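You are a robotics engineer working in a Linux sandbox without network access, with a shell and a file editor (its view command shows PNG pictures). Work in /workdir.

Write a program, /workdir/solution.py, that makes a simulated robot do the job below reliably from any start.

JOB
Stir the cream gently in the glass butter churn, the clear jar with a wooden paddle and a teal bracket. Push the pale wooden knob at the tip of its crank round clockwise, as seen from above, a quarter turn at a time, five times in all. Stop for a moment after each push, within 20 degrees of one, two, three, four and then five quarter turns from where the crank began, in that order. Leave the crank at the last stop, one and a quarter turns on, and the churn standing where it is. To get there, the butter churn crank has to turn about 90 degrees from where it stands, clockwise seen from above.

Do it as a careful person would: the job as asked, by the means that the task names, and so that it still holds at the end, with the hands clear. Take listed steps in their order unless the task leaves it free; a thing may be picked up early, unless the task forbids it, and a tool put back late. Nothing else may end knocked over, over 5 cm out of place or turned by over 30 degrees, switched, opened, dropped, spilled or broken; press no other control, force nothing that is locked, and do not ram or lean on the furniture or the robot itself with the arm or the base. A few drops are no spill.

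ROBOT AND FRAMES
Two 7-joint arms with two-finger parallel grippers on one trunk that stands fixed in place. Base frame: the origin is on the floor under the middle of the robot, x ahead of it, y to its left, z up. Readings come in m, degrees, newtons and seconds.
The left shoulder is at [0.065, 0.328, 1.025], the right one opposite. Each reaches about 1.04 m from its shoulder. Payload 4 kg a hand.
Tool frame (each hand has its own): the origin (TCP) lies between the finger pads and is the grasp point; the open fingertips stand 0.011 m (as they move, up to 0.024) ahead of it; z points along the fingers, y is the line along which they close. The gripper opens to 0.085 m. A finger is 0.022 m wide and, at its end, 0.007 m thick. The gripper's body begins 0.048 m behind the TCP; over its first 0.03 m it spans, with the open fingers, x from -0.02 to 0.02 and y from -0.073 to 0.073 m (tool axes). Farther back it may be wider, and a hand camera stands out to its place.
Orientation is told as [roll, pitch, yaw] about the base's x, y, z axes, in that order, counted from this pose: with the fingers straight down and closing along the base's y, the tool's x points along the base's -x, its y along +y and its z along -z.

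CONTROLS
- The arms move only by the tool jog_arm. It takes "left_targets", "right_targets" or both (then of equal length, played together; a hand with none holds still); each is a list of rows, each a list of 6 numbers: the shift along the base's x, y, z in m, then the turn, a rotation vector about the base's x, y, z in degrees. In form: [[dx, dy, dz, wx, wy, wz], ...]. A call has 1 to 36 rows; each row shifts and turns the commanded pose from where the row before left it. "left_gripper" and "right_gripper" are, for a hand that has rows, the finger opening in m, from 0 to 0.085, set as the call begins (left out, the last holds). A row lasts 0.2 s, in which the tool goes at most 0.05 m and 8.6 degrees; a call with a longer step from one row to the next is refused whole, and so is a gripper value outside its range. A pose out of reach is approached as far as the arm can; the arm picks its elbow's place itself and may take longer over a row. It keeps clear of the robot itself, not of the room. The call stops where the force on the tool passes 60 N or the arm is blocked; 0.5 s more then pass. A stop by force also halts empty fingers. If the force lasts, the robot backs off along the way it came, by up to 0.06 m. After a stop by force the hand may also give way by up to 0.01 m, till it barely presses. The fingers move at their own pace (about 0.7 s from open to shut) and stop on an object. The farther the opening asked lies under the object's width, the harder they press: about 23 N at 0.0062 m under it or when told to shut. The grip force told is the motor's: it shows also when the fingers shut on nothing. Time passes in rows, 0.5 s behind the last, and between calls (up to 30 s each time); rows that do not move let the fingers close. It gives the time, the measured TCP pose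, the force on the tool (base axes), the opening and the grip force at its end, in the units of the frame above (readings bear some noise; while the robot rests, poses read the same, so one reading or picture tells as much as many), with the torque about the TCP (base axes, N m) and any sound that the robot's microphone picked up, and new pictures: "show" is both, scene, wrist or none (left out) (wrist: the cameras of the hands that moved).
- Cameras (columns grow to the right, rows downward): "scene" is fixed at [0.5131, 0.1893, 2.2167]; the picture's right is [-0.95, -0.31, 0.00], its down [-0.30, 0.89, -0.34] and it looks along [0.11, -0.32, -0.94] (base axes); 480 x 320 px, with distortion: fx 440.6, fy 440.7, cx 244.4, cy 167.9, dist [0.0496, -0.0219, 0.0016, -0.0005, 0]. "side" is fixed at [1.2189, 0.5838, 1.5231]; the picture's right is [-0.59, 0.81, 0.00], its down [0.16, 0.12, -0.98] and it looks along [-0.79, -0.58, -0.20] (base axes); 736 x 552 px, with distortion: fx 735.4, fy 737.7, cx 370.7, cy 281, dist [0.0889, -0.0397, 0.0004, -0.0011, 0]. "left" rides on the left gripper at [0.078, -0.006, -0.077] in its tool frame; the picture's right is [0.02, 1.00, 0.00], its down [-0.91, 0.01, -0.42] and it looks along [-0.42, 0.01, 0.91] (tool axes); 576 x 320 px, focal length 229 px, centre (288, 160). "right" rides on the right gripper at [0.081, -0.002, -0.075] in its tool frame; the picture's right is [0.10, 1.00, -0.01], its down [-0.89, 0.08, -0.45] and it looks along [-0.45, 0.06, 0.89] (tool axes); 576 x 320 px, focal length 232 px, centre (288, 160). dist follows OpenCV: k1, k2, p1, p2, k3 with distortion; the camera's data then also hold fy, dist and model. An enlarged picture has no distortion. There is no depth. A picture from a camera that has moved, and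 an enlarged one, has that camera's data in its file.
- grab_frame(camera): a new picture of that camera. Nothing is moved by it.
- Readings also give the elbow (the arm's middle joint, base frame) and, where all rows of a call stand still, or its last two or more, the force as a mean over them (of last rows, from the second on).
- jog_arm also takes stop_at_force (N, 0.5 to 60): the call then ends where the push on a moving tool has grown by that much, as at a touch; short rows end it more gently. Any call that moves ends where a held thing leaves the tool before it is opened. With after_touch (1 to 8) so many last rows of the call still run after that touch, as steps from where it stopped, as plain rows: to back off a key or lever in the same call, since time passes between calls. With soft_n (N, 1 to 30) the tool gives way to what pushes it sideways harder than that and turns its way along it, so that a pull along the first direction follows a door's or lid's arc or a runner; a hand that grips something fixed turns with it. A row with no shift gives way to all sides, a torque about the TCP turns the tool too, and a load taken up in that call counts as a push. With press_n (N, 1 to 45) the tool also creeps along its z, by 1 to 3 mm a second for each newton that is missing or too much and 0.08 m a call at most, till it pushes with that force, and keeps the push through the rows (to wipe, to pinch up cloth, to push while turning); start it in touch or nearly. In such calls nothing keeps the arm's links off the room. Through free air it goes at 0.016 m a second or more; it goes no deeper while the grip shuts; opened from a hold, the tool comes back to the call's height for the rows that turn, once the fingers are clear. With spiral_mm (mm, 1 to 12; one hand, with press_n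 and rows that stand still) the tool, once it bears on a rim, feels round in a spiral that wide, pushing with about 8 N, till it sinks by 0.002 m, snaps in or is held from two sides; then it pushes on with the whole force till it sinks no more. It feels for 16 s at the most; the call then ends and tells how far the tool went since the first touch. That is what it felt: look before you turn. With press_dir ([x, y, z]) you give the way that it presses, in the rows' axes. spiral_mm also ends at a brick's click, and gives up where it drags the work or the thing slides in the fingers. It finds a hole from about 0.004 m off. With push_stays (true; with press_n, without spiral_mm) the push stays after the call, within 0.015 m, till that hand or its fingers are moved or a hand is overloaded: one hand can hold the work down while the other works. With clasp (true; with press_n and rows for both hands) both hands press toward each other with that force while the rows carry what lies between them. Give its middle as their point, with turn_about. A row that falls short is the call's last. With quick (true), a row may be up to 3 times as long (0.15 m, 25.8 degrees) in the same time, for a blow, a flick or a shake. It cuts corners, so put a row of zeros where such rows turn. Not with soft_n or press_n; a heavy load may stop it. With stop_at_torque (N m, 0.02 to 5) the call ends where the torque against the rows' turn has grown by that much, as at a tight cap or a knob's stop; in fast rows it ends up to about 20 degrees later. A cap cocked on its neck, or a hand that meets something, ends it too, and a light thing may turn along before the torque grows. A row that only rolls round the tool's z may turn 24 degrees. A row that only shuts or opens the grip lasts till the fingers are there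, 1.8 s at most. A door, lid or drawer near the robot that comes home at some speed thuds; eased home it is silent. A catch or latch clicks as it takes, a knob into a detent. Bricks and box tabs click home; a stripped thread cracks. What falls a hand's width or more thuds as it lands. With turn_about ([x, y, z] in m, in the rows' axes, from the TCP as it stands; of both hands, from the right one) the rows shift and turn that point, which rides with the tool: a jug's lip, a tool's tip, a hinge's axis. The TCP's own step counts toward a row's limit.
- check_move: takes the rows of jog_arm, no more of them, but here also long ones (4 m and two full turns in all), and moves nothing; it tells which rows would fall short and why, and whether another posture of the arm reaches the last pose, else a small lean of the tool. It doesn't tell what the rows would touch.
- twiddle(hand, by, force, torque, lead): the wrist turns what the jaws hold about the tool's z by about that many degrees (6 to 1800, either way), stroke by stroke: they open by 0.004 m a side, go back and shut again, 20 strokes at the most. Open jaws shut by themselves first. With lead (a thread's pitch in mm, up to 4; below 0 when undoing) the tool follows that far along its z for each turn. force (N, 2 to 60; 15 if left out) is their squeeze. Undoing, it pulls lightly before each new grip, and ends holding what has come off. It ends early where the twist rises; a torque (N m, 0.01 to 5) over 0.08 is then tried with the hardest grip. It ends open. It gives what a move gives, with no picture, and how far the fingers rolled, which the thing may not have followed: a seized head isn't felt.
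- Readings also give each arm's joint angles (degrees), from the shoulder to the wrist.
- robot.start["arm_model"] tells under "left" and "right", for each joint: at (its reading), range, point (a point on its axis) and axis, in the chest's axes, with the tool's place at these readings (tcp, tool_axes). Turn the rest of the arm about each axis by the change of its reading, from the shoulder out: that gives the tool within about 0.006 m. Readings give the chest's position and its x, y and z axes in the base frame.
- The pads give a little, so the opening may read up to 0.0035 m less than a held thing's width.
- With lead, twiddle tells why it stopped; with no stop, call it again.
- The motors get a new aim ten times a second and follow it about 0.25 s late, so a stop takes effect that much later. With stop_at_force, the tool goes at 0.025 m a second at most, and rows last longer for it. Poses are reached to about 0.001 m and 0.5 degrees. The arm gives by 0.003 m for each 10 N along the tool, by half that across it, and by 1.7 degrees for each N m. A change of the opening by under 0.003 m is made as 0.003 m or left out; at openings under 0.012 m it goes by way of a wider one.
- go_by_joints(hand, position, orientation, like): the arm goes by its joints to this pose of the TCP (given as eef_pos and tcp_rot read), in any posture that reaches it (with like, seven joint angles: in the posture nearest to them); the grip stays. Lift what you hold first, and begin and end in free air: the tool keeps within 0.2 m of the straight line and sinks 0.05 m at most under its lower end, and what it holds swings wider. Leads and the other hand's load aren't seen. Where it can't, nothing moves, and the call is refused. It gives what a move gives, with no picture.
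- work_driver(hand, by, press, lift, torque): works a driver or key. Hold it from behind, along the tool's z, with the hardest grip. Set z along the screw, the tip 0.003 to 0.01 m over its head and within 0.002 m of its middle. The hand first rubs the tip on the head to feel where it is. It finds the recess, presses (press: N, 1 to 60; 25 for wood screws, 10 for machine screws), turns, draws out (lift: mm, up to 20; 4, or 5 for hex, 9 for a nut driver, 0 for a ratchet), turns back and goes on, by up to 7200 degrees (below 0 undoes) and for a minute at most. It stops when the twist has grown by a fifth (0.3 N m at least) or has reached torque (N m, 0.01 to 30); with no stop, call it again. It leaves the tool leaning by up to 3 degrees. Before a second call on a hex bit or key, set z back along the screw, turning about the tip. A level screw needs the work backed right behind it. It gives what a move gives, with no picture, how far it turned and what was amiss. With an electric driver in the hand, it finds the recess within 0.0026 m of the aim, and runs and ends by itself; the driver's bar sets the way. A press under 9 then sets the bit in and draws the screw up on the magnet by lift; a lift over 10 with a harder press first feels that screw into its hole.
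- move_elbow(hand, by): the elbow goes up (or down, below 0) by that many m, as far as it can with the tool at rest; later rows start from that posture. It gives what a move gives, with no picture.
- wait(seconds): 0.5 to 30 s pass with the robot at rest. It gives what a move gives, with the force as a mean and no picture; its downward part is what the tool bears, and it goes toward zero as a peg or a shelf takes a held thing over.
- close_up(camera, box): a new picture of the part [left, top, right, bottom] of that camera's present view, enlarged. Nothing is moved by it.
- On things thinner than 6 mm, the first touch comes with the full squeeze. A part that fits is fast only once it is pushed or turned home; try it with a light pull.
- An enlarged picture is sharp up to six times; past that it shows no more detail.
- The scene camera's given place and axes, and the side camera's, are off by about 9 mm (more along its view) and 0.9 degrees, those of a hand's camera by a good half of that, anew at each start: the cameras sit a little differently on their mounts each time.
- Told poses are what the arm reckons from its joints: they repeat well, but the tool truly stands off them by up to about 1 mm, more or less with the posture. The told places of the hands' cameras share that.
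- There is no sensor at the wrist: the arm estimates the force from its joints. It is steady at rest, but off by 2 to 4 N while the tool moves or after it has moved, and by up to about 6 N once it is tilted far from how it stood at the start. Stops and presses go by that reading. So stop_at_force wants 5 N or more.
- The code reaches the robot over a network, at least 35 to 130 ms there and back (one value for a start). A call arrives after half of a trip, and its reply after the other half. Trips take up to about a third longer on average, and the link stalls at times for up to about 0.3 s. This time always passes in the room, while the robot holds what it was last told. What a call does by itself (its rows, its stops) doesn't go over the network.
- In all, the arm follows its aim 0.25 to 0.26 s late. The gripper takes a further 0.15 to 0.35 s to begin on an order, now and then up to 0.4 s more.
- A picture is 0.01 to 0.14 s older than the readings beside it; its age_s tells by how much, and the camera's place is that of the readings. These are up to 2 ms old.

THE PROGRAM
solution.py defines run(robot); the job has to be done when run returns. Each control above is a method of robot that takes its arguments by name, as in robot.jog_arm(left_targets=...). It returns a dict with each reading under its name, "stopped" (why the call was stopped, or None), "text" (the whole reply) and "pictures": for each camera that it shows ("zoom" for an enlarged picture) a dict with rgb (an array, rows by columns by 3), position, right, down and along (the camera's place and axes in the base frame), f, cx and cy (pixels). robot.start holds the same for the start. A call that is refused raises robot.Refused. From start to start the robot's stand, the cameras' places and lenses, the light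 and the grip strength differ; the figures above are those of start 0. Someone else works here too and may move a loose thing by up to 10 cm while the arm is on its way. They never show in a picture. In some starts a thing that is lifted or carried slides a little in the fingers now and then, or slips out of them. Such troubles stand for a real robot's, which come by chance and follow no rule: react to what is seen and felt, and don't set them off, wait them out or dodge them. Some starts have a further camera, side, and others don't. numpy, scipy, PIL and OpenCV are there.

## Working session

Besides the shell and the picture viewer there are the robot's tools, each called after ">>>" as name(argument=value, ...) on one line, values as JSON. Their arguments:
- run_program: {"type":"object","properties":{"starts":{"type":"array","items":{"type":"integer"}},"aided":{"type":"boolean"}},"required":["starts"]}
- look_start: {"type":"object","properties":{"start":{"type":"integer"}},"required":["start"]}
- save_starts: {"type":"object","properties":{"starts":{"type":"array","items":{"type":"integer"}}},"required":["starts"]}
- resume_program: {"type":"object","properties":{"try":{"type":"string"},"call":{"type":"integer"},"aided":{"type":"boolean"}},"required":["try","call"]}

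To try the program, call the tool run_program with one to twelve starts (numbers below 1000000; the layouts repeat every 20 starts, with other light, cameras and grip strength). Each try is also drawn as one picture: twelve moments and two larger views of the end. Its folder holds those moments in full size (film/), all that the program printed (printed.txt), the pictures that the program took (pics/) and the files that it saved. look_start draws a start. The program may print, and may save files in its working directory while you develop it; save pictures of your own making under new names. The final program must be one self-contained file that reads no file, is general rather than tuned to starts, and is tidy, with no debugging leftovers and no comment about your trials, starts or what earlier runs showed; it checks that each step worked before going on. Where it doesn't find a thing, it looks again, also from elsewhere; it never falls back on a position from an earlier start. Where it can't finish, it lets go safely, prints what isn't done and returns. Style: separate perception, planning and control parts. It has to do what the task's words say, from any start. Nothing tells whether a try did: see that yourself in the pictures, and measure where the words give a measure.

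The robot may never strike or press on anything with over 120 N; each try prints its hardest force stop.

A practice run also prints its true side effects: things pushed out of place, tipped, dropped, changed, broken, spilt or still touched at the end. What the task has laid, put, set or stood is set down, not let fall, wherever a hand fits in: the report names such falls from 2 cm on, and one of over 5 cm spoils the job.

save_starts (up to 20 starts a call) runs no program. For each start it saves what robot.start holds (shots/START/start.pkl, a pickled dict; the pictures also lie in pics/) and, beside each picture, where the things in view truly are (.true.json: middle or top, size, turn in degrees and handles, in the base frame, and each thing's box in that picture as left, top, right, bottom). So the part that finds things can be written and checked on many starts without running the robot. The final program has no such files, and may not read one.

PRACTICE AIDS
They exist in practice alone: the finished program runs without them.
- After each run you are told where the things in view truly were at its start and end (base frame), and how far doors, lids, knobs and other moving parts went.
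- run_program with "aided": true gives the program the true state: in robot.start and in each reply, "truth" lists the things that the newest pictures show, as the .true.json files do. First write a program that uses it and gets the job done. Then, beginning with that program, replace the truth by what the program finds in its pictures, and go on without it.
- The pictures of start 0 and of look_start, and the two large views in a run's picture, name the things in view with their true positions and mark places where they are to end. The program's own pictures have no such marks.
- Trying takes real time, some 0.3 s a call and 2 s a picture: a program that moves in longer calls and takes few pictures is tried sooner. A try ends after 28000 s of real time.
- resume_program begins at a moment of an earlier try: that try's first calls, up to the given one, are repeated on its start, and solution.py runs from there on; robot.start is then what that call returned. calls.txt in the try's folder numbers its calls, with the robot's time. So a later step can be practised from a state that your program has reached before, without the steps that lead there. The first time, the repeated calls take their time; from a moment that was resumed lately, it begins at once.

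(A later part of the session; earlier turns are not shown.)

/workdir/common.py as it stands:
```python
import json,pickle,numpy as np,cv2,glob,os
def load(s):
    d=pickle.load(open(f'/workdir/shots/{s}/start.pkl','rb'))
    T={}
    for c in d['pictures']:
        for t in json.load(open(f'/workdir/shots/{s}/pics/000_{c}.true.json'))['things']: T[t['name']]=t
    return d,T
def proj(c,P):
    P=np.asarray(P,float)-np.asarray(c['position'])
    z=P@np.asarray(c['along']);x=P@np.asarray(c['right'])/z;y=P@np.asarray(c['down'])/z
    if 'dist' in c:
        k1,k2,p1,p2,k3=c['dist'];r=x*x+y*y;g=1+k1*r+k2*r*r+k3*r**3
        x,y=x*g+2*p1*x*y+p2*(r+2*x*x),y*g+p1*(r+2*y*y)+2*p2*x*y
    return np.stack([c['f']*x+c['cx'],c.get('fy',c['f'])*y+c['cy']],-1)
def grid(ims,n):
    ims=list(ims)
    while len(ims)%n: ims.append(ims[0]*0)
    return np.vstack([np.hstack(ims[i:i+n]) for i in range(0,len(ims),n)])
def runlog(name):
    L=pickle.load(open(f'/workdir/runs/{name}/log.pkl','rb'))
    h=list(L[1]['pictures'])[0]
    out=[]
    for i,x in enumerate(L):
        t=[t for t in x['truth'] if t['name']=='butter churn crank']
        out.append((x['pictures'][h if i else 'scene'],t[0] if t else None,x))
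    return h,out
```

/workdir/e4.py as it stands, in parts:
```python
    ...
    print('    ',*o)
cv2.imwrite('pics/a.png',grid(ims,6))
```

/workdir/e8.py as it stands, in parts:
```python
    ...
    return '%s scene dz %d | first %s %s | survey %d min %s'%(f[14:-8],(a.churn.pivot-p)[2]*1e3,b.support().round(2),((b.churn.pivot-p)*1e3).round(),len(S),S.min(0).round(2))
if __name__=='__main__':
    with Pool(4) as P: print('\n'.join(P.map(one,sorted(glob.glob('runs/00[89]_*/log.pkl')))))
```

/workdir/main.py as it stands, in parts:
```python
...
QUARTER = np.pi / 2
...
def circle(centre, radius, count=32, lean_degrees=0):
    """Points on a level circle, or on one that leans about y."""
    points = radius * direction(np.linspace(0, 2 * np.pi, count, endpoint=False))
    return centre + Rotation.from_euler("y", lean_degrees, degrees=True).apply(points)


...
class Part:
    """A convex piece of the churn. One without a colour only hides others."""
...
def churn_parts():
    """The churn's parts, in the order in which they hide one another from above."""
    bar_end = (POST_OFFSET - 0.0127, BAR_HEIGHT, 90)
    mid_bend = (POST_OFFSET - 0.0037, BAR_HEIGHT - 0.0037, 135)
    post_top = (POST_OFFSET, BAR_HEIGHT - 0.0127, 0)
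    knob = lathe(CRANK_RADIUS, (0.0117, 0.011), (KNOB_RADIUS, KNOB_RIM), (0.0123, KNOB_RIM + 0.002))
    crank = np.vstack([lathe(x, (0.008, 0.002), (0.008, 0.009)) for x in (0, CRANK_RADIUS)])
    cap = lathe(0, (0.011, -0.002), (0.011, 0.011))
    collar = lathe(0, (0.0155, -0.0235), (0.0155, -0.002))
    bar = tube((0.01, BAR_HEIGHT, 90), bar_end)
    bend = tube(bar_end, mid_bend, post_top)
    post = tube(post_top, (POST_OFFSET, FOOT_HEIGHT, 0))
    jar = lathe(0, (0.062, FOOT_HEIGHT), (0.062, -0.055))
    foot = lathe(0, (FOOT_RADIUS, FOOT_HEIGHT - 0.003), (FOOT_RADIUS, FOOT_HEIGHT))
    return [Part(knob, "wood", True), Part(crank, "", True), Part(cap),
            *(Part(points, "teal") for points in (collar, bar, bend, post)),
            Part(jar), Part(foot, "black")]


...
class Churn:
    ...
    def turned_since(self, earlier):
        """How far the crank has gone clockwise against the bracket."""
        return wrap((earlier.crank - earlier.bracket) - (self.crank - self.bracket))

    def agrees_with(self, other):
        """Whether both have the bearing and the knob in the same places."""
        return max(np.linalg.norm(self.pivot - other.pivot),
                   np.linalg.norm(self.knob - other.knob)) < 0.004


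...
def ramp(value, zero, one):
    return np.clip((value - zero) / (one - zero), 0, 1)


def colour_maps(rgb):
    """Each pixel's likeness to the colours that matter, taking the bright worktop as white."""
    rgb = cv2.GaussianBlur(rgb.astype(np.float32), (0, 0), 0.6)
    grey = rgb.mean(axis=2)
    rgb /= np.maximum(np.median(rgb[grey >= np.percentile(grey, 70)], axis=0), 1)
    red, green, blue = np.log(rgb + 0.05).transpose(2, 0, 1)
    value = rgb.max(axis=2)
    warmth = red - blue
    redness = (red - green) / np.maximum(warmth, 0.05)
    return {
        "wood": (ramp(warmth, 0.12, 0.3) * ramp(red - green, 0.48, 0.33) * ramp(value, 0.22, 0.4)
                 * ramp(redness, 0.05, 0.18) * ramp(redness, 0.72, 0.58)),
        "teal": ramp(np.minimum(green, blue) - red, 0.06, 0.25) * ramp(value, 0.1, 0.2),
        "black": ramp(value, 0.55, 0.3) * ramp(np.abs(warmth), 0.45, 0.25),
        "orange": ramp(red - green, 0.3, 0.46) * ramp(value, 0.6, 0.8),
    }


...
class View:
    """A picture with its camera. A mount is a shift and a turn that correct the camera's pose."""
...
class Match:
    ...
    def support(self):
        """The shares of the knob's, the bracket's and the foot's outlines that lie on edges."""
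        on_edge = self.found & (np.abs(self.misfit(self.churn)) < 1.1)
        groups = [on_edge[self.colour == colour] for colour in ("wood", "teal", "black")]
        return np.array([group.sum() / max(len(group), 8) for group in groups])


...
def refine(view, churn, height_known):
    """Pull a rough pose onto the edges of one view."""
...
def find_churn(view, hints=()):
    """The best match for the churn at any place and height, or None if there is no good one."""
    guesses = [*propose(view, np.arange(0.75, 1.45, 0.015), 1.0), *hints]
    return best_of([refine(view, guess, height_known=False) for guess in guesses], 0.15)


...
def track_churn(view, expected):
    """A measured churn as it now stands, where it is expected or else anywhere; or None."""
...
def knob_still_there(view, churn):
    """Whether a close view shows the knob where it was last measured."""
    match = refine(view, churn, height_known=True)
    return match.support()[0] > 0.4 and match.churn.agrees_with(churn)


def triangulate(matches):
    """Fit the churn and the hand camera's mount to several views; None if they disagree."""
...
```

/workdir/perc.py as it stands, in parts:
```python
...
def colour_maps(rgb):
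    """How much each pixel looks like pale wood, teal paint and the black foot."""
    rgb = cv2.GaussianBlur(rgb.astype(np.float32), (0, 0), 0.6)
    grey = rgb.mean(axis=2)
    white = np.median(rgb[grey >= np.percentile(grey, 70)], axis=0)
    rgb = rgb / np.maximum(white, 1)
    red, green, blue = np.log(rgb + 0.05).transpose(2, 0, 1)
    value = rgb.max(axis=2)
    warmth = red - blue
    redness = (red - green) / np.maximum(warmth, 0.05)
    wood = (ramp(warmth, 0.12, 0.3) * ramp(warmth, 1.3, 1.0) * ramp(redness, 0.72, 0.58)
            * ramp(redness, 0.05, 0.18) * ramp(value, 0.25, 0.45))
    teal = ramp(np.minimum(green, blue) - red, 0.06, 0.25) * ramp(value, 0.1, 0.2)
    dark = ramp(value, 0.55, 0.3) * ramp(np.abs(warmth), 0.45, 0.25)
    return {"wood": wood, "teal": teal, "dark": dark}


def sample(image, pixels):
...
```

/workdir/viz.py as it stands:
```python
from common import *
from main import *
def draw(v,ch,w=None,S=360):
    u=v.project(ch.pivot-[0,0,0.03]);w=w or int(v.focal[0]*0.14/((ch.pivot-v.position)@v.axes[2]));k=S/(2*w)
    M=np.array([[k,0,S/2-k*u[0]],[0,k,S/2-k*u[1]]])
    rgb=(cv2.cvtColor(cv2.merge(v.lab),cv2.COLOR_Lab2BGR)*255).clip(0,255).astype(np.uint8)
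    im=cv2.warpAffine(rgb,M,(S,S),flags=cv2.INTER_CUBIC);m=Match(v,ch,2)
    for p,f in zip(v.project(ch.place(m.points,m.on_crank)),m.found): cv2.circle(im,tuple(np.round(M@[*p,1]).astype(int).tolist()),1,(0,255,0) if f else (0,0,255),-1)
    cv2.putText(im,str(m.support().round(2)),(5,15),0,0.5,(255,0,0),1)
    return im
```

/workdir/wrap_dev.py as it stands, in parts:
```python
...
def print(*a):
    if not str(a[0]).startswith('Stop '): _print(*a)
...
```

>>> run_program(starts=[2003,3104,4206,5309,6412,7515,8618,9719,10821,11933])

```text
start 2003: the program ran to its end; ended at 136 s after 77 calls; force stops 0; side effects: none; picture: runs/011_start2003/film.png
truly, at the start (base frame, m): butter churn crank middle [0.763, -0.041, 1.111], turned to 0.0 degrees (shut 0.0, open 360.0); spice mill crank middle [0.723, -0.345, 1.156], turned to 0.0 degrees (shut 0.0, open 360.0); spice mill middle [0.755, -0.388, 1.048], turned 127.0 degrees; spice mill drawer middle [0.772, -0.374, 0.996], slid to 0.0 (shut 0.0, open 0.075); salad spinner crank middle [0.798, 0.464, 1.141], turned to -0.0 degrees (shut 0.0, open 360.0); citrus press middle [0.813, 0.247, 1.092], turned 69.0 degrees; nutcracker lever middle [0.708, -0.617, 1.212], turned to -95.0 degrees (shut -95.0, open 8.0)
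truly, at the end (base frame, m): butter churn crank middle [0.768, -0.072, 1.111], turned to -450.0 degrees (shut 0.0, open 360.0); spice mill crank middle [0.723, -0.345, 1.156], turned to 0.0 degrees (shut 0.0, open 360.0); butter churn middle [0.748, -0.058, 1.065], turned 56.0 degrees; bottle of maple syrup middle [0.876, -0.224, 1.068], turned 177.0 degrees; citrus press lever middle [0.795, 0.254, 1.382], turned to -70.0 degrees (shut -70.0, open 8.0); salad spinner crank middle [0.798, 0.464, 1.141], turned to -0.0 degrees (shut 0.0, open 360.0); citrus press middle [0.813, 0.247, 1.092], turned 69.0 degrees
truly, parts that move: butter churn crank turns from 0 (shut) to 360 (open) degrees: 0 at the start, -450 to 0 on the way, -450 at the end; spice mill crank turns from 0 (shut) to 360 (open) degrees: 0 at the start, 0 to 0 on the way, 0 at the end; spice mill drawer slides from 0 (shut) to 75 (open) mm: 0 at the start, 0 to 0 on the way, 0 at the end; salad spinner crank turns from 0 (shut) to 360 (open) degrees: -0 at the start, -0 to -0 on the way, -0 at the end; nutcracker lever turns from -95 (shut) to 8 (open) degrees: -95 at the start, -95 to -95 on the way, -95 at the end; citrus press lever turns from -70 (shut) to 8 (open) degrees: -70 at the start, -70 to -70 on the way, -70 at the end
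Stop 1 of 5: 90 degrees clockwise.
Stop 2 of 5: 180 degrees clockwise.
Stop 3 of 5: 268 degrees clockwise.
Stop 4 of 5: 361 degrees clockwise.
Stop 5 of 5: 450 degrees clockwise.

start 3104: the program ran to its end; ended at 143 s after 80 calls; force stops 0; side effects: none; picture: runs/011_start3104/film.png
truly, at the start (base frame, m): butter churn crank middle [0.63, -0.03, 0.977], turned to 0.0 degrees (shut 0.0, open 360.0); bottle of rinse aid middle [0.548, -0.239, 0.935], turned -128.0 degrees; salad spinner crank middle [0.623, 0.427, 1.004], turned to -0.0 degrees (shut 0.0, open 360.0); nutcracker lever middle [0.605, -0.521, 1.066], turned to -95.0 degrees (shut -95.0, open 8.0); citrus press lever middle [0.636, 0.186, 1.215], turned to -70.0 degrees (shut -70.0, open 8.0); spice mill crank middle [0.704, -0.275, 1.017], turned to 0.0 degrees (shut 0.0, open 360.0); salad spinner middle [0.619, 0.504, 0.916], turned 93.0 degrees; spice mill middle [0.673, -0.31, 0.923], turned 48.0 degrees; citrus press middle [0.648, 0.197, 0.961], turned 133.0 degrees; salad spinner basket middle [0.617, 0.528, 0.901], turned to -0.0 degrees (shut 0.0, open 360.0); butter churn middle [0.62, -0.046, 0.938], turned 63.0 degrees
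truly, at the end (base frame, m): butter churn crank middle [0.639, -0.055, 0.977], turned to -448.2 degrees (shut 0.0, open 360.0); salad spinner crank middle [0.623, 0.427, 1.004], turned to -0.0 degrees (shut 0.0, open 360.0); citrus press lever middle [0.636, 0.186, 1.215], turned to -70.0 degrees (shut -70.0, open 8.0); bottle of rinse aid middle [0.548, -0.239, 0.935], turned -128.0 degrees; spice mill crank middle [0.704, -0.275, 1.017], turned to 0.0 degrees (shut 0.0, open 360.0); salad spinner middle [0.619, 0.504, 0.916], turned 93.0 degrees; butter churn middle [0.62, -0.046, 0.938], turned 63.0 degrees; citrus press middle [0.648, 0.197, 0.961], turned 133.0 degrees; salad spinner basket middle [0.617, 0.528, 0.901], turned to -0.0 degrees (shut 0.0, open 360.0); spice mill middle [0.673, -0.31, 0.923], turned 48.0 degrees
truly, parts that move: butter churn crank turns from 0 (shut) to 360 (open) degrees: 0 at the start, -448.2 to 0 on the way, -448.2 at the end; salad spinner crank turns from 0 (shut) to 360 (open) degrees: -0 at the start, -0 to -0 on the way, -0 at the end; nutcracker lever turns from -95 (shut) to 8 (open) degrees: -95 at the start, -95 to -95 on the way, -95 at the end; citrus press lever turns from -70 (shut) to 8 (open) degrees: -70 at the start, -70 to -70 on the way, -70 at the end; spice mill crank turns from 0 (shut) to 360 (open) degrees: 0 at the start, 0 to 0 on the way, 0 at the end; salad spinner basket turns from 0 (shut) to 360 (open) degrees: -0 at the start, -0 to -0 on the way, -0 at the end; kitchen scale tare button slides from 0 (shut) to 2 (open) mm: -0 at the start, -0 to -0 on the way, -0 at the end
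Stop 1 of 5: 90 degrees clockwise.
Stop 2 of 5: 179 degrees clockwise.
Stop 3 of 5: 267 degrees clockwise.
Stop 4 of 5: 359 degrees clockwise.
Stop 5 of 5: 449 degrees clockwise.

start 4206: the program ran to its end; ended at 136 s after 81 calls; force stops 0; side effects: none; picture: runs/011_start4206/film.png
truly, at the start (base frame, m): butter churn crank middle [0.691, -0.095, 1.09], turned to -0.0 degrees (shut 0.0, open 360.0); spice mill crank middle [0.693, -0.281, 1.134], turned to 0.0 degrees (shut 0.0, open 360.0); spice mill middle [0.695, -0.332, 1.029], turned 91.0 degrees; nutcracker lever middle [0.589, -0.647, 1.188], turned to -95.0 degrees (shut -95.0, open 8.0); butter churn middle [0.7, -0.115, 1.046], turned 121.0 degrees; salad spinner crank middle [0.783, 0.384, 1.119], turned to -0.0 degrees (shut 0.0, open 360.0); salad spinner middle [0.792, 0.469, 1.022], turned 84.0 degrees; citrus press middle [0.75, 0.128, 1.071], turned 135.0 degrees
truly, at the end (base frame, m): butter churn crank middle [0.72, -0.103, 1.09], turned to -450.2 degrees (shut 0.0, open 360.0); spice mill crank middle [0.693, -0.281, 1.134], turned to 0.0 degrees (shut 0.0, open 360.0); citrus press lever middle [0.737, 0.115, 1.353], turned to -70.0 degrees (shut -70.0, open 8.0); butter churn middle [0.7, -0.115, 1.046], turned 121.0 degrees; spice mill middle [0.695, -0.332, 1.029], turned 91.0 degrees; salad spinner crank middle [0.783, 0.384, 1.119], turned to -0.0 degrees (shut 0.0, open 360.0); salad spinner middle [0.792, 0.469, 1.022], turned 84.0 degrees; citrus press middle [0.75, 0.128, 1.071], turned 135.0 degrees; bottle of maple syrup middle [0.877, -0.173, 1.048], turned -10.0 degrees; bottle of rinse aid middle [0.839, -0.305, 1.043], turned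 123.0 degrees
truly, parts that move: butter churn crank turns from 0 (shut) to 360 (open) degrees: -0 at the start, -450.2 to -0 on the way, -450.2 at the end; spice mill crank turns from 0 (shut) to 360 (open) degrees: 0 at the start, 0 to 0 on the way, 0 at the end; nutcracker lever turns from -95 (shut) to 8 (open) degrees: -95 at the start, -95 to -95 on the way, -95 at the end; salad spinner crank turns from 0 (shut) to 360 (open) degrees: -0 at the start, -0 to -0 on the way, -0 at the end; citrus press lever turns from -70 (shut) to 8 (open) degrees: -70 at the start, -70 to -70 on the way, -70 at the end; spice mill drawer slides from 0 (shut) to 72 (open) mm: 0 at the start, 0 to 0 on the way, 0 at the end
Stop 1 of 5: 90 degrees clockwise.
Stop 2 of 5: 179 degrees clockwise.
Stop 3 of 5: 270 degrees clockwise.
Stop 4 of 5: 360 degrees clockwise.
Stop 5 of 5: 450 degrees clockwise.

start 5309: the program ran to its end; ended at 133 s after 77 calls; force stops 0; side effects: none; picture: runs/011_start5309/film.png
truly, at the start (base frame, m): butter churn crank middle [0.597, 0.358, 1.128], turned to 0.0 degrees (shut 0.0, open 360.0); butter churn middle [0.602, 0.336, 1.083], turned 110.0 degrees; citrus press middle [0.436, 0.587, 1.109], turned 120.0 degrees; spice mill crank middle [0.671, 0.177, 1.173], turned to 0.0 degrees (shut 0.0, open 360.0); cream jug middle [0.662, 0.556, 1.035], turned -151.0 degrees; citrus press lever middle [0.42, 0.578, 1.4], turned to -70.0 degrees (shut -70.0, open 8.0); spice mill middle [0.72, 0.155, 1.066], turned 155.0 degrees; vinegar bottle middle [0.785, 0.388, 1.096], turned 172.0 degrees
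truly, at the end (base frame, m): butter churn crank middle [0.625, 0.344, 1.128], turned to -450.2 degrees (shut 0.0, open 360.0); citrus press lever middle [0.42, 0.578, 1.4], turned to -70.0 degrees (shut -70.0, open 8.0); spice mill crank middle [0.671, 0.177, 1.173], turned to 0.0 degrees (shut 0.0, open 360.0); butter churn middle [0.602, 0.336, 1.083], turned 110.0 degrees; spice mill middle [0.72, 0.155, 1.066], turned 155.0 degrees
truly, parts that move: butter churn crank turns from 0 (shut) to 360 (open) degrees: 0 at the start, -450.2 to 0 on the way, -450.2 at the end; spice mill crank turns from 0 (shut) to 360 (open) degrees: 0 at the start, 0 to 0 on the way, 0 at the end; citrus press lever turns from -70 (shut) to 8 (open) degrees: -70 at the start, -70 to -70 on the way, -70 at the end; spice mill drawer slides from 0 (shut) to 75 (open) mm: 0 at the start, 0 to 0 on the way, 0 at the end; kitchen scale tare button slides from 0 (shut) to 2 (open) mm: -0 at the start, -0 to -0 on the way, -0 at the end
Stop 1 of 5: 90 degrees clockwise.
Stop 2 of 5: 181 degrees clockwise.
Stop 3 of 5: 270 degrees clockwise.
Stop 4 of 5: 359 degrees clockwise.
Stop 5 of 5: 450 degrees clockwise.

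start 6412: the program ran to its end; ended at 135 s after 77 calls; force stops 0; side effects: none; picture: runs/011_start6412/film.png
truly, at the start (base frame, m): butter churn crank middle [0.732, -0.008, 1.087], turned to 0.0 degrees (shut 0.0, open 360.0); drink can middle [0.653, -0.295, 1.006], turned -135.0 degrees; citrus press middle [0.74, 0.2, 1.068], turned 78.0 degrees; spice mill crank middle [0.755, -0.21, 1.13], turned to 0.0 degrees (shut 0.0, open 360.0); nutcracker lever middle [0.7, -0.566, 1.184], turned to -95.0 degrees (shut -95.0, open 8.0); spice mill middle [0.782, -0.254, 1.026], turned 121.0 degrees; citrus press lever middle [0.722, 0.203, 1.35], turned to -70.0 degrees (shut -70.0, open 8.0); salad spinner middle [0.76, 0.568, 1.018], turned 91.0 degrees
truly, at the end (base frame, m): butter churn crank middle [0.751, -0.03, 1.087], turned to -449.9 degrees (shut 0.0, open 360.0); spice mill crank middle [0.755, -0.21, 1.13], turned to 0.0 degrees (shut 0.0, open 360.0); citrus press lever middle [0.722, 0.203, 1.35], turned to -70.0 degrees (shut -70.0, open 8.0); butter churn middle [0.728, -0.029, 1.043], turned 86.0 degrees; drink can middle [0.653, -0.295, 1.006], turned -135.0 degrees; citrus press middle [0.74, 0.2, 1.068], turned 78.0 degrees; salad spinner crank middle [0.762, 0.483, 1.116], turned to 0.0 degrees (shut 0.0, open 360.0); spice mill middle [0.782, -0.254, 1.026], turned 121.0 degrees; spice mill drawer middle [0.8, -0.243, 0.975], slid to 0.0 (shut 0.0, open 0.072); salad spinner middle [0.76, 0.568, 1.018], turned 91.0 degrees
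truly, parts that move: butter churn crank turns from 0 (shut) to 360 (open) degrees: 0 at the start, -449.9 to 0 on the way, -449.9 at the end; spice mill crank turns from 0 (shut) to 360 (open) degrees: 0 at the start, 0 to 0 on the way, 0 at the end; nutcracker lever turns from -95 (shut) to 8 (open) degrees: -95 at the start, -95 to -95 on the way, -95 at the end; citrus press lever turns from -70 (shut) to 8 (open) degrees: -70 at the start, -70 to -70 on the way, -70 at the end; salad spinner crank turns from 0 (shut) to 360 (open) degrees: 0 at the start, 0 to 0 on the way, 0 at the end; spice mill drawer slides from 0 (shut) to 72 (open) mm: 0 at the start, 0 to 0 on the way, 0 at the end; kitchen scale tare button slides from 0 (shut) to 2 (open) mm: -0 at the start, -0 to -0 on the way, -0 at the end
Stop 1 of 5: 89 degrees clockwise.
Stop 2 of 5: 178 degrees clockwise.
Stop 3 of 5: 269 degrees clockwise.
Stop 4 of 5: 358 degrees clockwise.
Stop 5 of 5: 450 degrees clockwise.

start 7515: the program ran to its end; ended at 134 s after 77 calls; force stops 0; side effects: none; picture: runs/011_start7515/film.png
truly, at the start (base frame, m): butter churn crank middle [0.688, 0.002, 1.083], turned to 0.0 degrees (shut 0.0, open 360.0); spice mill crank middle [0.619, -0.249, 1.127], turned to 0.0 degrees (shut 0.0, open 360.0); spice mill middle [0.663, -0.274, 1.023], turned 150.0 degrees; citrus press middle [0.707, 0.293, 1.065], turned 91.0 degrees; spice mill drawer middle [0.673, -0.256, 0.973], slid to 0.0 (shut 0.0, open 0.072); salad spinner crank middle [0.688, 0.496, 1.113], turned to -0.0 degrees (shut 0.0, open 360.0); nutcracker lever middle [0.655, -0.548, 1.181], turned to -95.0 degrees (shut -95.0, open 8.0); citrus press lever middle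 [0.689, 0.293, 1.345], turned to -70.0 degrees (shut -70.0, open 8.0); salad spinner middle [0.684, 0.581, 1.016], turned 93.0 degrees; salad spinner basket middle [0.683, 0.606, 0.999], turned to -0.0 degrees (shut 0.0, open 360.0)
truly, at the end (base frame, m): butter churn crank middle [0.708, -0.02, 1.083], turned to -451.0 degrees (shut 0.0, open 360.0); spice mill crank middle [0.619, -0.249, 1.127], turned to 0.0 degrees (shut 0.0, open 360.0); citrus press middle [0.707, 0.293, 1.065], turned 91.0 degrees; salad spinner crank middle [0.688, 0.496, 1.113], turned to -0.0 degrees (shut 0.0, open 360.0); butter churn middle [0.685, -0.019, 1.04], turned 89.0 degrees; citrus press lever middle [0.689, 0.293, 1.345], turned to -70.0 degrees (shut -70.0, open 8.0); salad spinner middle [0.684, 0.581, 1.016], turned 93.0 degrees; lid middle [0.777, 0.13, 1.079], turned 101.0 degrees; spice mill middle [0.663, -0.274, 1.023], turned 150.0 degrees; spice mill drawer middle [0.673, -0.256, 0.973], slid to 0.0 (shut 0.0, open 0.072); salad spinner basket middle [0.683, 0.606, 0.999], turned to -0.0 degrees (shut 0.0, open 360.0); box of cocoa middle [0.837, -0.155, 1.006], turned -155.0 degrees
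truly, parts that move: butter churn crank turns from 0 (shut) to 360 (open) degrees: 0 at the start, -451 to 0 on the way, -451 at the end; spice mill crank turns from 0 (shut) to 360 (open) degrees: 0 at the start, 0 to 0 on the way, 0 at the end; spice mill drawer slides from 0 (shut) to 72 (open) mm: 0 at the start, 0 to 0 on the way, 0 at the end; salad spinner crank turns from 0 (shut) to 360 (open) degrees: -0 at the start, -0 to -0 on the way, -0 at the end; nutcracker lever turns from -95 (shut) to 8 (open) degrees: -95 at the start, -95 to -95 on the way, -95 at the end; citrus press lever turns from -70 (shut) to 8 (open) degrees: -70 at the start, -70 to -70 on the way, -70 at the end; salad spinner basket turns from 0 (shut) to 360 (open) degrees: -0 at the start, -0 to -0 on the way, -0 at the end
Stop 1 of 5: 91 degrees clockwise.
Stop 2 of 5: 179 degrees clockwise.
Stop 3 of 5: 268 degrees clockwise.
Stop 4 of 5: 359 degrees clockwise.
Stop 5 of 5: 451 degrees clockwise.

start 8618: the program ran to its end; ended at 132 s after 77 calls; force stops 0; side effects: none; picture: runs/011_start8618/film.png
truly, at the start (base frame, m): butter churn crank middle [0.591, -0.03, 1.014], turned to 0.0 degrees (shut 0.0, open 360.0); spice mill crank middle [0.636, -0.294, 1.056], turned to 0.0 degrees (shut 0.0, open 360.0); nutcracker lever middle [0.546, -0.555, 1.106], turned to -95.0 degrees (shut -95.0, open 8.0); salad spinner crank middle [0.629, 0.43, 1.042], turned to -0.0 degrees (shut 0.0, open 360.0); citrus press lever middle [0.579, 0.176, 1.262], turned to -70.0 degrees (shut -70.0, open 8.0); spice mill middle [0.599, -0.325, 0.958], turned 40.0 degrees; citrus press middle [0.597, 0.176, 0.997], turned 90.0 degrees; salad spinner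 middle [0.63, 0.51, 0.95], turned 90.0 degrees; lid middle [0.686, -0.205, 1.01], turned -85.0 degrees; salad spinner basket middle [0.63, 0.534, 0.935], turned to -0.0 degrees (shut 0.0, open 360.0); custard carton middle [0.686, -0.205, 0.947], turned -85.0 degrees; butter churn middle [0.604, -0.045, 0.973], turned 137.0 degrees; lid middle [0.756, -0.28, 0.948], turned 108.0 degrees; nutcracker middle [0.681, -0.556, 0.913], turned 90.0 degrees; jar of peppercorns middle [0.756, -0.28, 0.917], turned 108.0 degrees
truly, at the end (base frame, m): butter churn crank middle [0.619, -0.029, 1.014], turned to -449.5 degrees (shut 0.0, open 360.0); salad spinner crank middle [0.629, 0.43, 1.042], turned to -0.0 degrees (shut 0.0, open 360.0); citrus press lever middle [0.579, 0.176, 1.262], turned to -70.0 degrees (shut -70.0, open 8.0); spice mill crank middle [0.636, -0.294, 1.056], turned to 0.0 degrees (shut 0.0, open 360.0); citrus press middle [0.597, 0.176, 0.997], turned 90.0 degrees; lid middle [0.686, -0.205, 1.01], turned -85.0 degrees; salad spinner middle [0.63, 0.51, 0.95], turned 90.0 degrees; butter churn middle [0.604, -0.045, 0.973], turned 137.0 degrees; salad spinner basket middle [0.63, 0.534, 0.935], turned to -0.0 degrees (shut 0.0, open 360.0); custard carton middle [0.686, -0.205, 0.947], turned -85.0 degrees; spice mill middle [0.599, -0.325, 0.958], turned 40.0 degrees
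truly, parts that move: butter churn crank turns from 0 (shut) to 360 (open) degrees: 0 at the start, -449.5 to 0 on the way, -449.5 at the end; spice mill crank turns from 0 (shut) to 360 (open) degrees: 0 at the start, 0 to 0 on the way, 0 at the end; nutcracker lever turns from -95 (shut) to 8 (open) degrees: -95 at the start, -95 to -95 on the way, -95 at the end; salad spinner crank turns from 0 (shut) to 360 (open) degrees: -0 at the start, -0 to -0 on the way, -0 at the end; citrus press lever turns from -70 (shut) to 8 (open) degrees: -70 at the start, -70 to -70 on the way, -70 at the end; salad spinner basket turns from 0 (shut) to 360 (open) degrees: -0 at the start, -0 to -0 on the way, -0 at the end; kitchen scale tare button slides from 0 (shut) to 2 (open) mm: -0 at the start, -0 to -0 on the way, -0 at the end
Stop 1 of 5: 90 degrees clockwise.
Stop 2 of 5: 181 degrees clockwise.
Stop 3 of 5: 270 degrees clockwise.
Stop 4 of 5: 358 degrees clockwise.
Stop 5 of 5: 449 degrees clockwise.

start 9719: the program ran to its end; ended at 134 s after 79 calls; force stops 0; side effects: none; picture: runs/011_start9719/film.png
truly, at the start (base frame, m): butter churn crank middle [0.576, -0.032, 1.016], turned to 0.0 degrees (shut 0.0, open 360.0); nutcracker lever middle [0.553, -0.545, 1.107], turned to -95.0 degrees (shut -95.0, open 8.0); salad spinner crank middle [0.636, 0.433, 1.044], turned to 0.0 degrees (shut 0.0, open 360.0); spice mill crank middle [0.648, -0.247, 1.057], turned to 0.0 degrees (shut 0.0, open 360.0); citrus press lever middle [0.624, 0.239, 1.262], turned to -70.0 degrees (shut -70.0, open 8.0); citrus press middle [0.641, 0.236, 0.999], turned 81.0 degrees; spice mill middle [0.646, -0.295, 0.959], turned 88.0 degrees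; salad spinner middle [0.636, 0.513, 0.952], turned 90.0 degrees; spice mill drawer middle [0.666, -0.296, 0.912], slid to 0.0 (shut 0.0, open 0.068); salad spinner basket middle [0.636, 0.537, 0.937], turned to 0.0 degrees (shut 0.0, open 360.0); butter churn middle [0.592, -0.044, 0.975], turned 148.0 degrees; lid middle [0.766, -0.313, 0.95], turned 116.0 degrees; nutcracker middle [0.687, -0.546, 0.915], turned 90.0 degrees; bottle of white vinegar middle [0.754, -0.171, 1.011], turned 12.0 degrees; jar of peppercorns middle [0.766, -0.313, 0.919], turned 116.0 degrees
truly, at the end (base frame, m): butter churn crank middle [0.603, -0.025, 1.016], turned to -448.7 degrees (shut 0.0, open 360.0); salad spinner crank middle [0.636, 0.433, 1.044], turned to 0.0 degrees (shut 0.0, open 360.0); citrus press lever middle [0.624, 0.239, 1.262], turned to -70.0 degrees (shut -70.0, open 8.0); spice mill crank middle [0.648, -0.247, 1.057], turned to 0.0 degrees (shut 0.0, open 360.0); citrus press middle [0.641, 0.236, 0.999], turned 81.0 degrees; salad spinner middle [0.636, 0.513, 0.952], turned 90.0 degrees; butter churn middle [0.592, -0.044, 0.975], turned 148.0 degrees; salad spinner basket middle [0.636, 0.537, 0.937], turned to 0.0 degrees (shut 0.0, open 360.0); bottle of white vinegar middle [0.754, -0.171, 1.011], turned 12.0 degrees; spice mill middle [0.646, -0.295, 0.959], turned 88.0 degrees
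truly, parts that move: butter churn crank turns from 0 (shut) to 360 (open) degrees: 0 at the start, -448.7 to 0 on the way, -448.7 at the end; nutcracker lever turns from -95 (shut) to 8 (open) degrees: -95 at the start, -95 to -95 on the way, -95 at the end; salad spinner crank turns from 0 (shut) to 360 (open) degrees: 0 at the start, 0 to 0 on the way, 0 at the end; spice mill crank turns from 0 (shut) to 360 (open) degrees: 0 at the start, 0 to 0 on the way, 0 at the end; citrus press lever turns from -70 (shut) to 8 (open) degrees: -70 at the start, -70 to -70 on the way, -70 at the end; spice mill drawer slides from 0 (shut) to 68 (open) mm: 0 at the start, 0 to 0 on the way, 0 at the end; salad spinner basket turns from 0 (shut) to 360 (open) degrees: 0 at the start, 0 to 0 on the way, 0 at the end
Stop 1 of 5: 88 degrees clockwise.
Stop 2 of 5: 180 degrees clockwise.
Stop 3 of 5: 269 degrees clockwise.
Stop 4 of 5: 358 degrees clockwise.
Stop 5 of 5: 448 degrees clockwise.

start 10821: the program ran to its end; ended at 138 s after 77 calls; force stops 0; side effects: none; picture: runs/011_start10821/film.png
truly, at the start (base frame, m): butter churn crank middle [0.598, -0.035, 0.99], turned to 0.0 degrees (shut 0.0, open 360.0); citrus press lever middle [0.619, 0.215, 1.231], turned to -70.0 degrees (shut -70.0, open 8.0); spice mill crank middle [0.622, -0.194, 1.031], turned to 0.0 degrees (shut 0.0, open 360.0); salad spinner crank middle [0.656, 0.425, 1.017], turned to -0.0 degrees (shut 0.0, open 360.0); spice mill middle [0.624, -0.241, 0.935], turned 93.0 degrees; citrus press middle [0.635, 0.211, 0.974], turned 76.0 degrees; salad spinner middle [0.658, 0.503, 0.928], turned 88.0 degrees; salad spinner basket middle [0.658, 0.526, 0.913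], turned to -0.0 degrees (shut 0.0, open 360.0); butter churn middle [0.607, -0.053, 0.95], turned 124.0 degrees; nutcracker middle [0.687, -0.534, 0.892], turned 88.0 degrees
truly, at the end (base frame, m): butter churn crank middle [0.625, -0.041, 0.99], turned to -450.5 degrees (shut 0.0, open 360.0); spice mill crank middle [0.622, -0.194, 1.031], turned to 0.0 degrees (shut 0.0, open 360.0); citrus press lever middle [0.619, 0.215, 1.231], turned to -70.0 degrees (shut -70.0, open 8.0); salad spinner crank middle [0.656, 0.425, 1.017], turned to -0.0 degrees (shut 0.0, open 360.0); citrus press middle [0.635, 0.211, 0.974], turned 76.0 degrees; butter churn middle [0.607, -0.053, 0.95], turned 124.0 degrees; salad spinner middle [0.658, 0.503, 0.928], turned 88.0 degrees; spice mill middle [0.624, -0.241, 0.935], turned 93.0 degrees; salad spinner basket middle [0.658, 0.526, 0.913], turned to -0.0 degrees (shut 0.0, open 360.0); bottle of ginger ale middle [0.774, -0.211, 0.974], turned -164.0 degrees; bottle of hot sauce middle [0.787, -0.097, 0.933], turned -26.0 degrees
truly, parts that move: butter churn crank turns from 0 (shut) to 360 (open) degrees: 0 at the start, -450.5 to 0 on the way, -450.5 at the end; citrus press lever turns from -70 (shut) to 8 (open) degrees: -70 at the start, -70 to -70 on the way, -70 at the end; spice mill crank turns from 0 (shut) to 360 (open) degrees: 0 at the start, 0 to 0 on the way, 0 at the end; salad spinner crank turns from 0 (shut) to 360 (open) degrees: -0 at the start, -0 to -0 on the way, -0 at the end; salad spinner basket turns from 0 (shut) to 360 (open) degrees: -0 at the start, -0 to -0 on the way, -0 at the end; spice mill drawer slides from 0 (shut) to 66 (open) mm: 0 at the start, 0 to 0 on the way, 0 at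 the end
Stop 1 of 5: 89 degrees clockwise.
Stop 2 of 5: 179 degrees clockwise.
Stop 3 of 5: 270 degrees clockwise.
Stop 4 of 5: 360 degrees clockwise.
Stop 5 of 5: 450 degrees clockwise.

start 11933: the program ran to its end; ended at 136 s after 77 calls; force stops 0; side effects: none; picture: runs/011_start11933/film.png
truly, at the start (base frame, m): butter churn crank middle [0.739, 0.041, 1.124], turned to 0.0 degrees (shut 0.0, open 360.0); citrus press middle [0.707, 0.352, 1.105], turned 77.0 degrees; salad spinner crank middle [0.719, 0.542, 1.155], turned to 0.0 degrees (shut 0.0, open 360.0); spice mill middle [0.747, -0.189, 1.061], turned 96.0 degrees; citrus press lever middle [0.689, 0.357, 1.398], turned to -70.0 degrees (shut -70.0, open 8.0); spice mill crank middle [0.741, -0.136, 1.17], turned to 0.0 degrees (shut 0.0, open 360.0); salad spinner middle [0.71, 0.63, 1.053], turned 96.0 degrees; spice mill drawer middle [0.769, -0.187, 1.008], slid to 0.0 (shut 0.0, open 0.075); nutcracker lever middle [0.754, -0.551, 1.226], turned to -95.0 degrees (shut -95.0, open 8.0)
truly, at the end (base frame, m): butter churn crank middle [0.755, 0.014, 1.124], turned to -448.8 degrees (shut 0.0, open 360.0); spice mill crank middle [0.741, -0.136, 1.17], turned to 0.0 degrees (shut 0.0, open 360.0); citrus press middle [0.707, 0.352, 1.105], turned 77.0 degrees; butter churn middle [0.731, 0.02, 1.079], turned 75.0 degrees; spice mill middle [0.747, -0.189, 1.061], turned 96.0 degrees; salad spinner crank middle [0.719, 0.542, 1.155], turned to 0.0 degrees (shut 0.0, open 360.0); citrus press lever middle [0.689, 0.357, 1.398], turned to -70.0 degrees (shut -70.0, open 8.0); spice mill drawer middle [0.769, -0.187, 1.008], slid to 0.0 (shut 0.0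, open 0.075); salad spinner middle [0.71, 0.63, 1.053], turned 96.0 degrees
truly, parts that move: butter churn crank turns from 0 (shut) to 360 (open) degrees: 0 at the start, -448.8 to 0 on the way, -448.8 at the end; salad spinner crank turns from 0 (shut) to 360 (open) degrees: 0 at the start, 0 to 0 on the way, 0 at the end; citrus press lever turns from -70 (shut) to 8 (open) degrees: -70 at the start, -70 to -70 on the way, -70 at the end; spice mill crank turns from 0 (shut) to 360 (open) degrees: 0 at the start, 0 to 0 on the way, 0 at the end; spice mill drawer slides from 0 (shut) to 75 (open) mm: 0 at the start, 0 to 0 on the way, 0 at the end; nutcracker lever turns from -95 (shut) to 8 (open) degrees: -95 at the start, -95 to -95 on the way, -95 at the end
Stop 1 of 5: 90 degrees clockwise.
Stop 2 of 5: 181 degrees clockwise.
Stop 3 of 5: 270 degrees clockwise.
Stop 4 of 5: 359 degrees clockwise.
Stop 5 of 5: 449 degrees clockwise.
```

```bash
cd /workdir/runs && for s in 3104 4206 9719; do echo == $s; diff <(sed -E 's/[0-9.-]+//g' 011_start2003/calls.txt | cut -c1-70) <(sed -E 's/[0-9.-]+//g' 011_start$s/calls.txt | cut -c1-70) | head -12; head -7 011_start$s/calls.txt | cut -c1-110; ls 011_start$s/pics | grep png | head -9 | tr '\n' ' '; done
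```

```text
== 3104
46a47,49
>   s grab_frame
>   s jog_arm
>   s jog_arm
1 0.1 s grab_frame
2 2.2 s jog_arm
3 4.1 s jog_arm
4 11.5 s go_by_joints
5 12.6 s jog_arm
6 14.2 s jog_arm
7 14.3 s grab_frame
000_left.png 000_right.png 000_scene.png 000_side.png 001_scene.png 008_right.png 011_right.png 013_right.png 016_right.png == 4206
35a36,37
>   s grab_frame
>   s jog_arm
74a77,78
>   s jog_arm
>   s grab_frame
1 0.1 s grab_frame
2 2.0 s jog_arm
3 3.8 s jog_arm
4 11.3 s go_by_joints
5 12.3 s jog_arm
6 13.8 s jog_arm
7 13.9 s grab_frame
000_left.png 000_right.png 000_scene.png 000_side.png 001_scene.png 008_right.png 010_right.png 013_right.png 015_right.png == 9719
57a58,59
>   s grab_frame
>   s jog_arm
1 0.1 s grab_frame
2 2.0 s jog_arm
3 3.6 s jog_arm
4 12.3 s go_by_joints
5 13.2 s jog_arm
6 14.8 s jog_arm
7 14.9 s grab_frame
000_left.png 000_right.png 000_scene.png 000_side.png 001_scene.png 008_right.png 010_right.png 013_right.png 015_right.png 
```

View /workdir/runs/011_start3104/film.png

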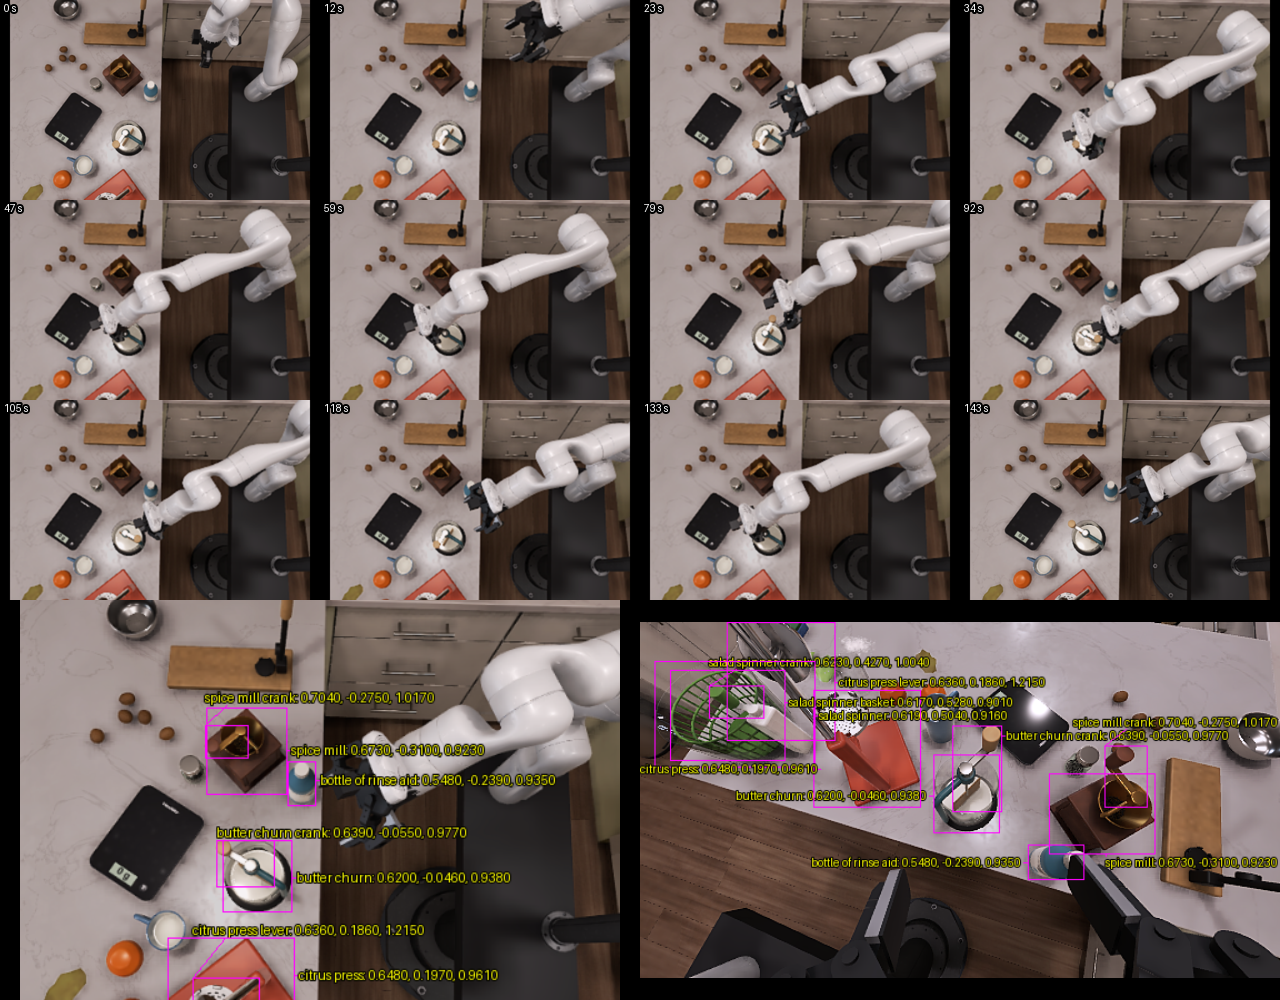

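```bash
cd /workdir && cat > e9.py <<'EOF'
from viz import *
def pics(s):
    out=[]
    for f in sorted(glob.glob(f'runs/011_start{s}/pics/*_right.png'))[1:]:
        p=json.load(open(f[:-4]+'.json'));p['rgb']=cv2.imread(f)[...,::-1];out.append(p)
    return out
ims=[]
for s,sel in ((3104,[(12,2),(13,2)]),(4206,[(9,1),(10,1)]),(9719,[(13,3),(14,3)])):
    P=pics(s);r=find_churn(View(P[0])).churn
    ms=[find_churn(View(p),[r]) for p in P[1:8]];print(s,[m and m.support().round(1).tolist() for m in ms])
    ch,mount=triangulate([m for m in ms if m])
    for i,k in sel:
        v=View(P[i],mount);m=refine(v,replace(ch,crank=ch.crank-k*QUARTER),True);print(' ',i,m.support().round(2),((m.churn.pivot-ch.pivot)*1e3).round(1))
        ims.append(draw(v,m.churn,S=280))
cv2.imwrite('pics/a.png',grid(ims,6))
EOF
python e9.py
```

```text
3104 [[1.0, 0.5, 1.0], [1.0, 0.7, 1.0], [1.0, 0.5, 1.0], [1.0, 0.5, 1.0], [1.0, 0.5, 1.0], [1.0, 0.7, 1.0], [1.0, 0.6, 1.0]]
  12 [0.98 0.35 0.  ] [10.4 -7.3  0. ]
  13 [1.   0.53 1.  ] [ 0.1 -0.5  0. ]
4206 [[1.0, 0.6, 1.0], [1.0, 0.5, 1.0], [1.0, 0.6, 1.0], [0.9, 0.6, 1.0], [1.0, 0.5, 0.9], [1.0, 0.6, 1.0], [1.0, 0.6, 1.0]]
  9 [0.98 0.3  1.  ] [0.3 0.2 0. ]
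  10 [0.98 0.57 1.  ] [ 0.1 -0.   0. ]
9719 [[1.0, 0.5, 1.0], [0.9, 0.5, 1.0], [1.0, 0.5, 1.0], [1.0, 0.8, 1.0], [1.0, 0.6, 1.0], [1.0, 0.6, 1.0], [0.9, 0.5, 1.0]]
  13 [0.37 0.09 1.  ] [ 0.3 -0.3  0. ]
  14 [1.   0.18 1.  ] [-0.1 -0.   0. ]
```

View /workdir/pics/a.png

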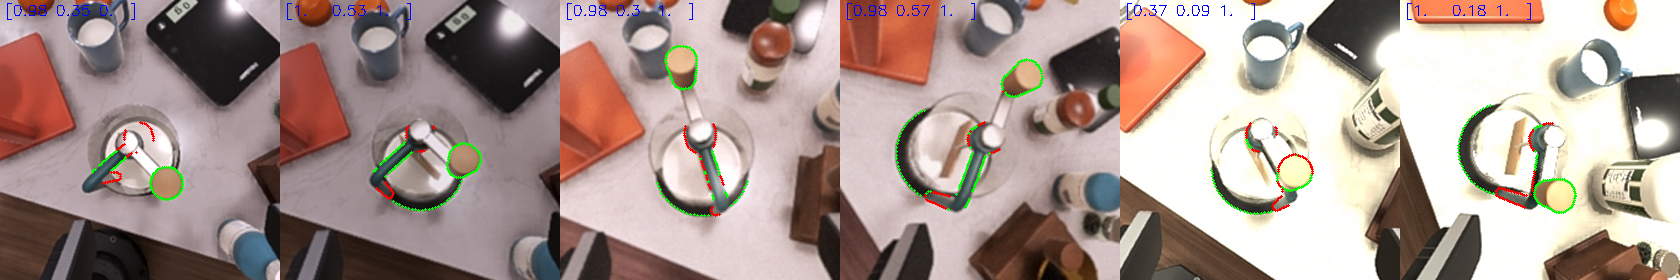

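```bash
cd /workdir && cp main.py main_v1.py && python - <<'EOF'
s=open('main.py').read()
def rep(a,b):
    global s
    assert s.count(a)==1,(s.count(a),a)
    s=s.replace(a,b)
rep('''    return {
        "wood": (ramp(warmth, 0.12, 0.3)''','''    teal = ramp(np.minimum(green, blue) - red, 0.03, 0.2) * ramp(value, 0.1, 0.2)
    shaded = ramp(value, 0.8, 0.5) * ramp(warmth, 0.25, 0.1)
    return {
        "wood": (ramp(warmth, 0.07, 0.24)''')
rep('''        "teal": ramp(np.minimum(green, blue) - red, 0.06, 0.25) * ramp(value, 0.1, 0.2),
''','''        "teal": teal,
        "dull teal": 0.6 * teal + 0.4 * shaded,
''')
rep('Part(points, "teal")','Part(points, "dull teal")')
rep('("wood", "teal", "black")','("wood", "dull teal", "black")')
open('main.py','w').write(s)
EOF
cat > e10.py <<'EOF'
from common import *
import importlib,sys
from dataclasses import replace
from multiprocessing import Pool
from collections import Counter
cv2.setNumThreads(1)
def aug(p,mode):
    x=p['rgb'].astype(np.float32)
    if mode=='dull': g=x.mean(2,keepdims=True);x=cv2.GaussianBlur(g+0.7*(x-g),(0,0),0.6)*0.85
    if mode=='bright': x=x*1.2
    if mode=='vivid': g=x.mean(2,keepdims=True);x=g+1.25*(x-g)+np.random.default_rng(0).normal(0,4,x.shape)
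    return dict(p,rgb=x.clip(0,255).astype(np.uint8))
def load_pics(d,pat):
    out=[]
    for f in sorted(glob.glob(f'{d}/pics/{pat}.png')):
        if '/000_' in f: continue
        p=json.load(open(f[:-4]+'.json'));p['rgb']=cv2.imread(f)[...,::-1];out.append(p)
    return out
def one(a):
    mod,mode,d=a;M=importlib.import_module(mod);C=Counter();V=lambda p,m=None:M.View(aug(p,mode),m)
    if isinstance(d,int):
        dd,T=load(d);p=np.array(T['butter churn crank']['pivot']);pic=dd['pictures']['scene'];m=M.find_churn(V(pic))
        C['scene '+('none' if not m else 'ok' if np.linalg.norm((m.churn.pivot-p)[:2])<0.06 and abs(m.churn.pivot-p)[2]<0.13 else 'FALSE')]+=1
        rgb=pic['rgb'].copy();u=proj(pic,p-[0,0,0.08]).astype(int);cv2.circle(rgb,tuple(u.tolist()),48,(170,170,170),-1)
        if M.find_churn(V(dict(pic,rgb=rgb))): C['ghost']+=1
        return C,[],0
    P=load_pics(d,'*_right') or load_pics(d,'*_left')
    m=M.find_churn(V(P[0]))
    if not m or m.support().min()<=0.4: return Counter(['first fail']),[],0
    S=[m.support()];ms=[M.find_churn(V(p),[m.churn]) for p in P[1:8]]
    r=ms.count(None)<2 and ms[0] and ms[-1] and ms[0].churn.agrees_with(ms[-1].churn) and M.triangulate([m for m in ms if m])
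    if not r: return Counter(['survey fail']),[],0
    ch,mount=r;err=0;S+=[m.support() for m in ms if m]
    if len(P)==18:
        for k in range(5):
            if not M.knob_still_there(V(P[8+2*k],mount),ch if k==0 else c): C['perch no']+=1
            ex=replace(ch,crank=ch.crank-(k+1)*np.pi/2);c=M.track_churn(V(P[9+2*k],mount),ex)
            if not c: C['track no']+=1;c=ex
            err=max(err,abs(np.degrees(c.turned_since(ex))))
    return C,S,err
if __name__=='__main__':
    D=sorted(glob.glob('runs/00[89]_*')+glob.glob('runs/011_*'))
    with Pool(os.cpu_count()) as Pl:
        for mode in ('plain','dull','bright','vivid'):
            for mod in sys.argv[1:]:
                r=Pl.map(one,[(mod,mode,d) for d in D+list(range(40))]);S=np.array([s for x in r for s in x[1]])
                print(mode,mod,dict(sum((x[0] for x in r),Counter())),'min',S.min(0).round(2),'p5',np.percentile(S,5,axis=0).round(2),'err %.1f'%max(x[2] for x in r),flush=True)
EOF
OMP_NUM_THREADS=1 OPENBLAS_NUM_THREADS=1 timeout 570 python e10.py main_v1 main
```

```text
plain main_v1 {'scene ok': 40} min [0.68 0.45 0.84] p5 [0.86 0.51 1.  ] err 2.5
plain main {'scene ok': 40} min [0.66 0.68 0.79] p5 [0.85 0.78 0.98] err 2.5
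dull main_v1 {'first fail': 3, 'track no': 4, 'scene ok': 40} min [0.59 0.39 0.4 ] p5 [0.77 0.42 1.  ] err 2.4
dull main {'scene ok': 40} min [0.62 0.65 0.79] p5 [0.8  0.73 1.  ] err 4.3
bright main_v1 {'first fail': 5, 'track no': 1, 'scene ok': 39, 'scene none': 1} min [0.17 0.43 0.84] p5 [0.5  0.46 1.  ] err 2.4
bright main {'first fail': 6, 'perch no': 2, 'scene ok': 40} min [0.51 0.7  0.84] p5 [0.56 0.77 1.  ] err 2.4
vivid main_v1 {'scene ok': 40} min [0.69 0.48 0.88] p5 [0.85 0.56 0.97] err 7.8
vivid main {'scene ok': 40} min [0.68 0.68 0.74] p5 [0.8  0.81 0.97] err 4.4
```

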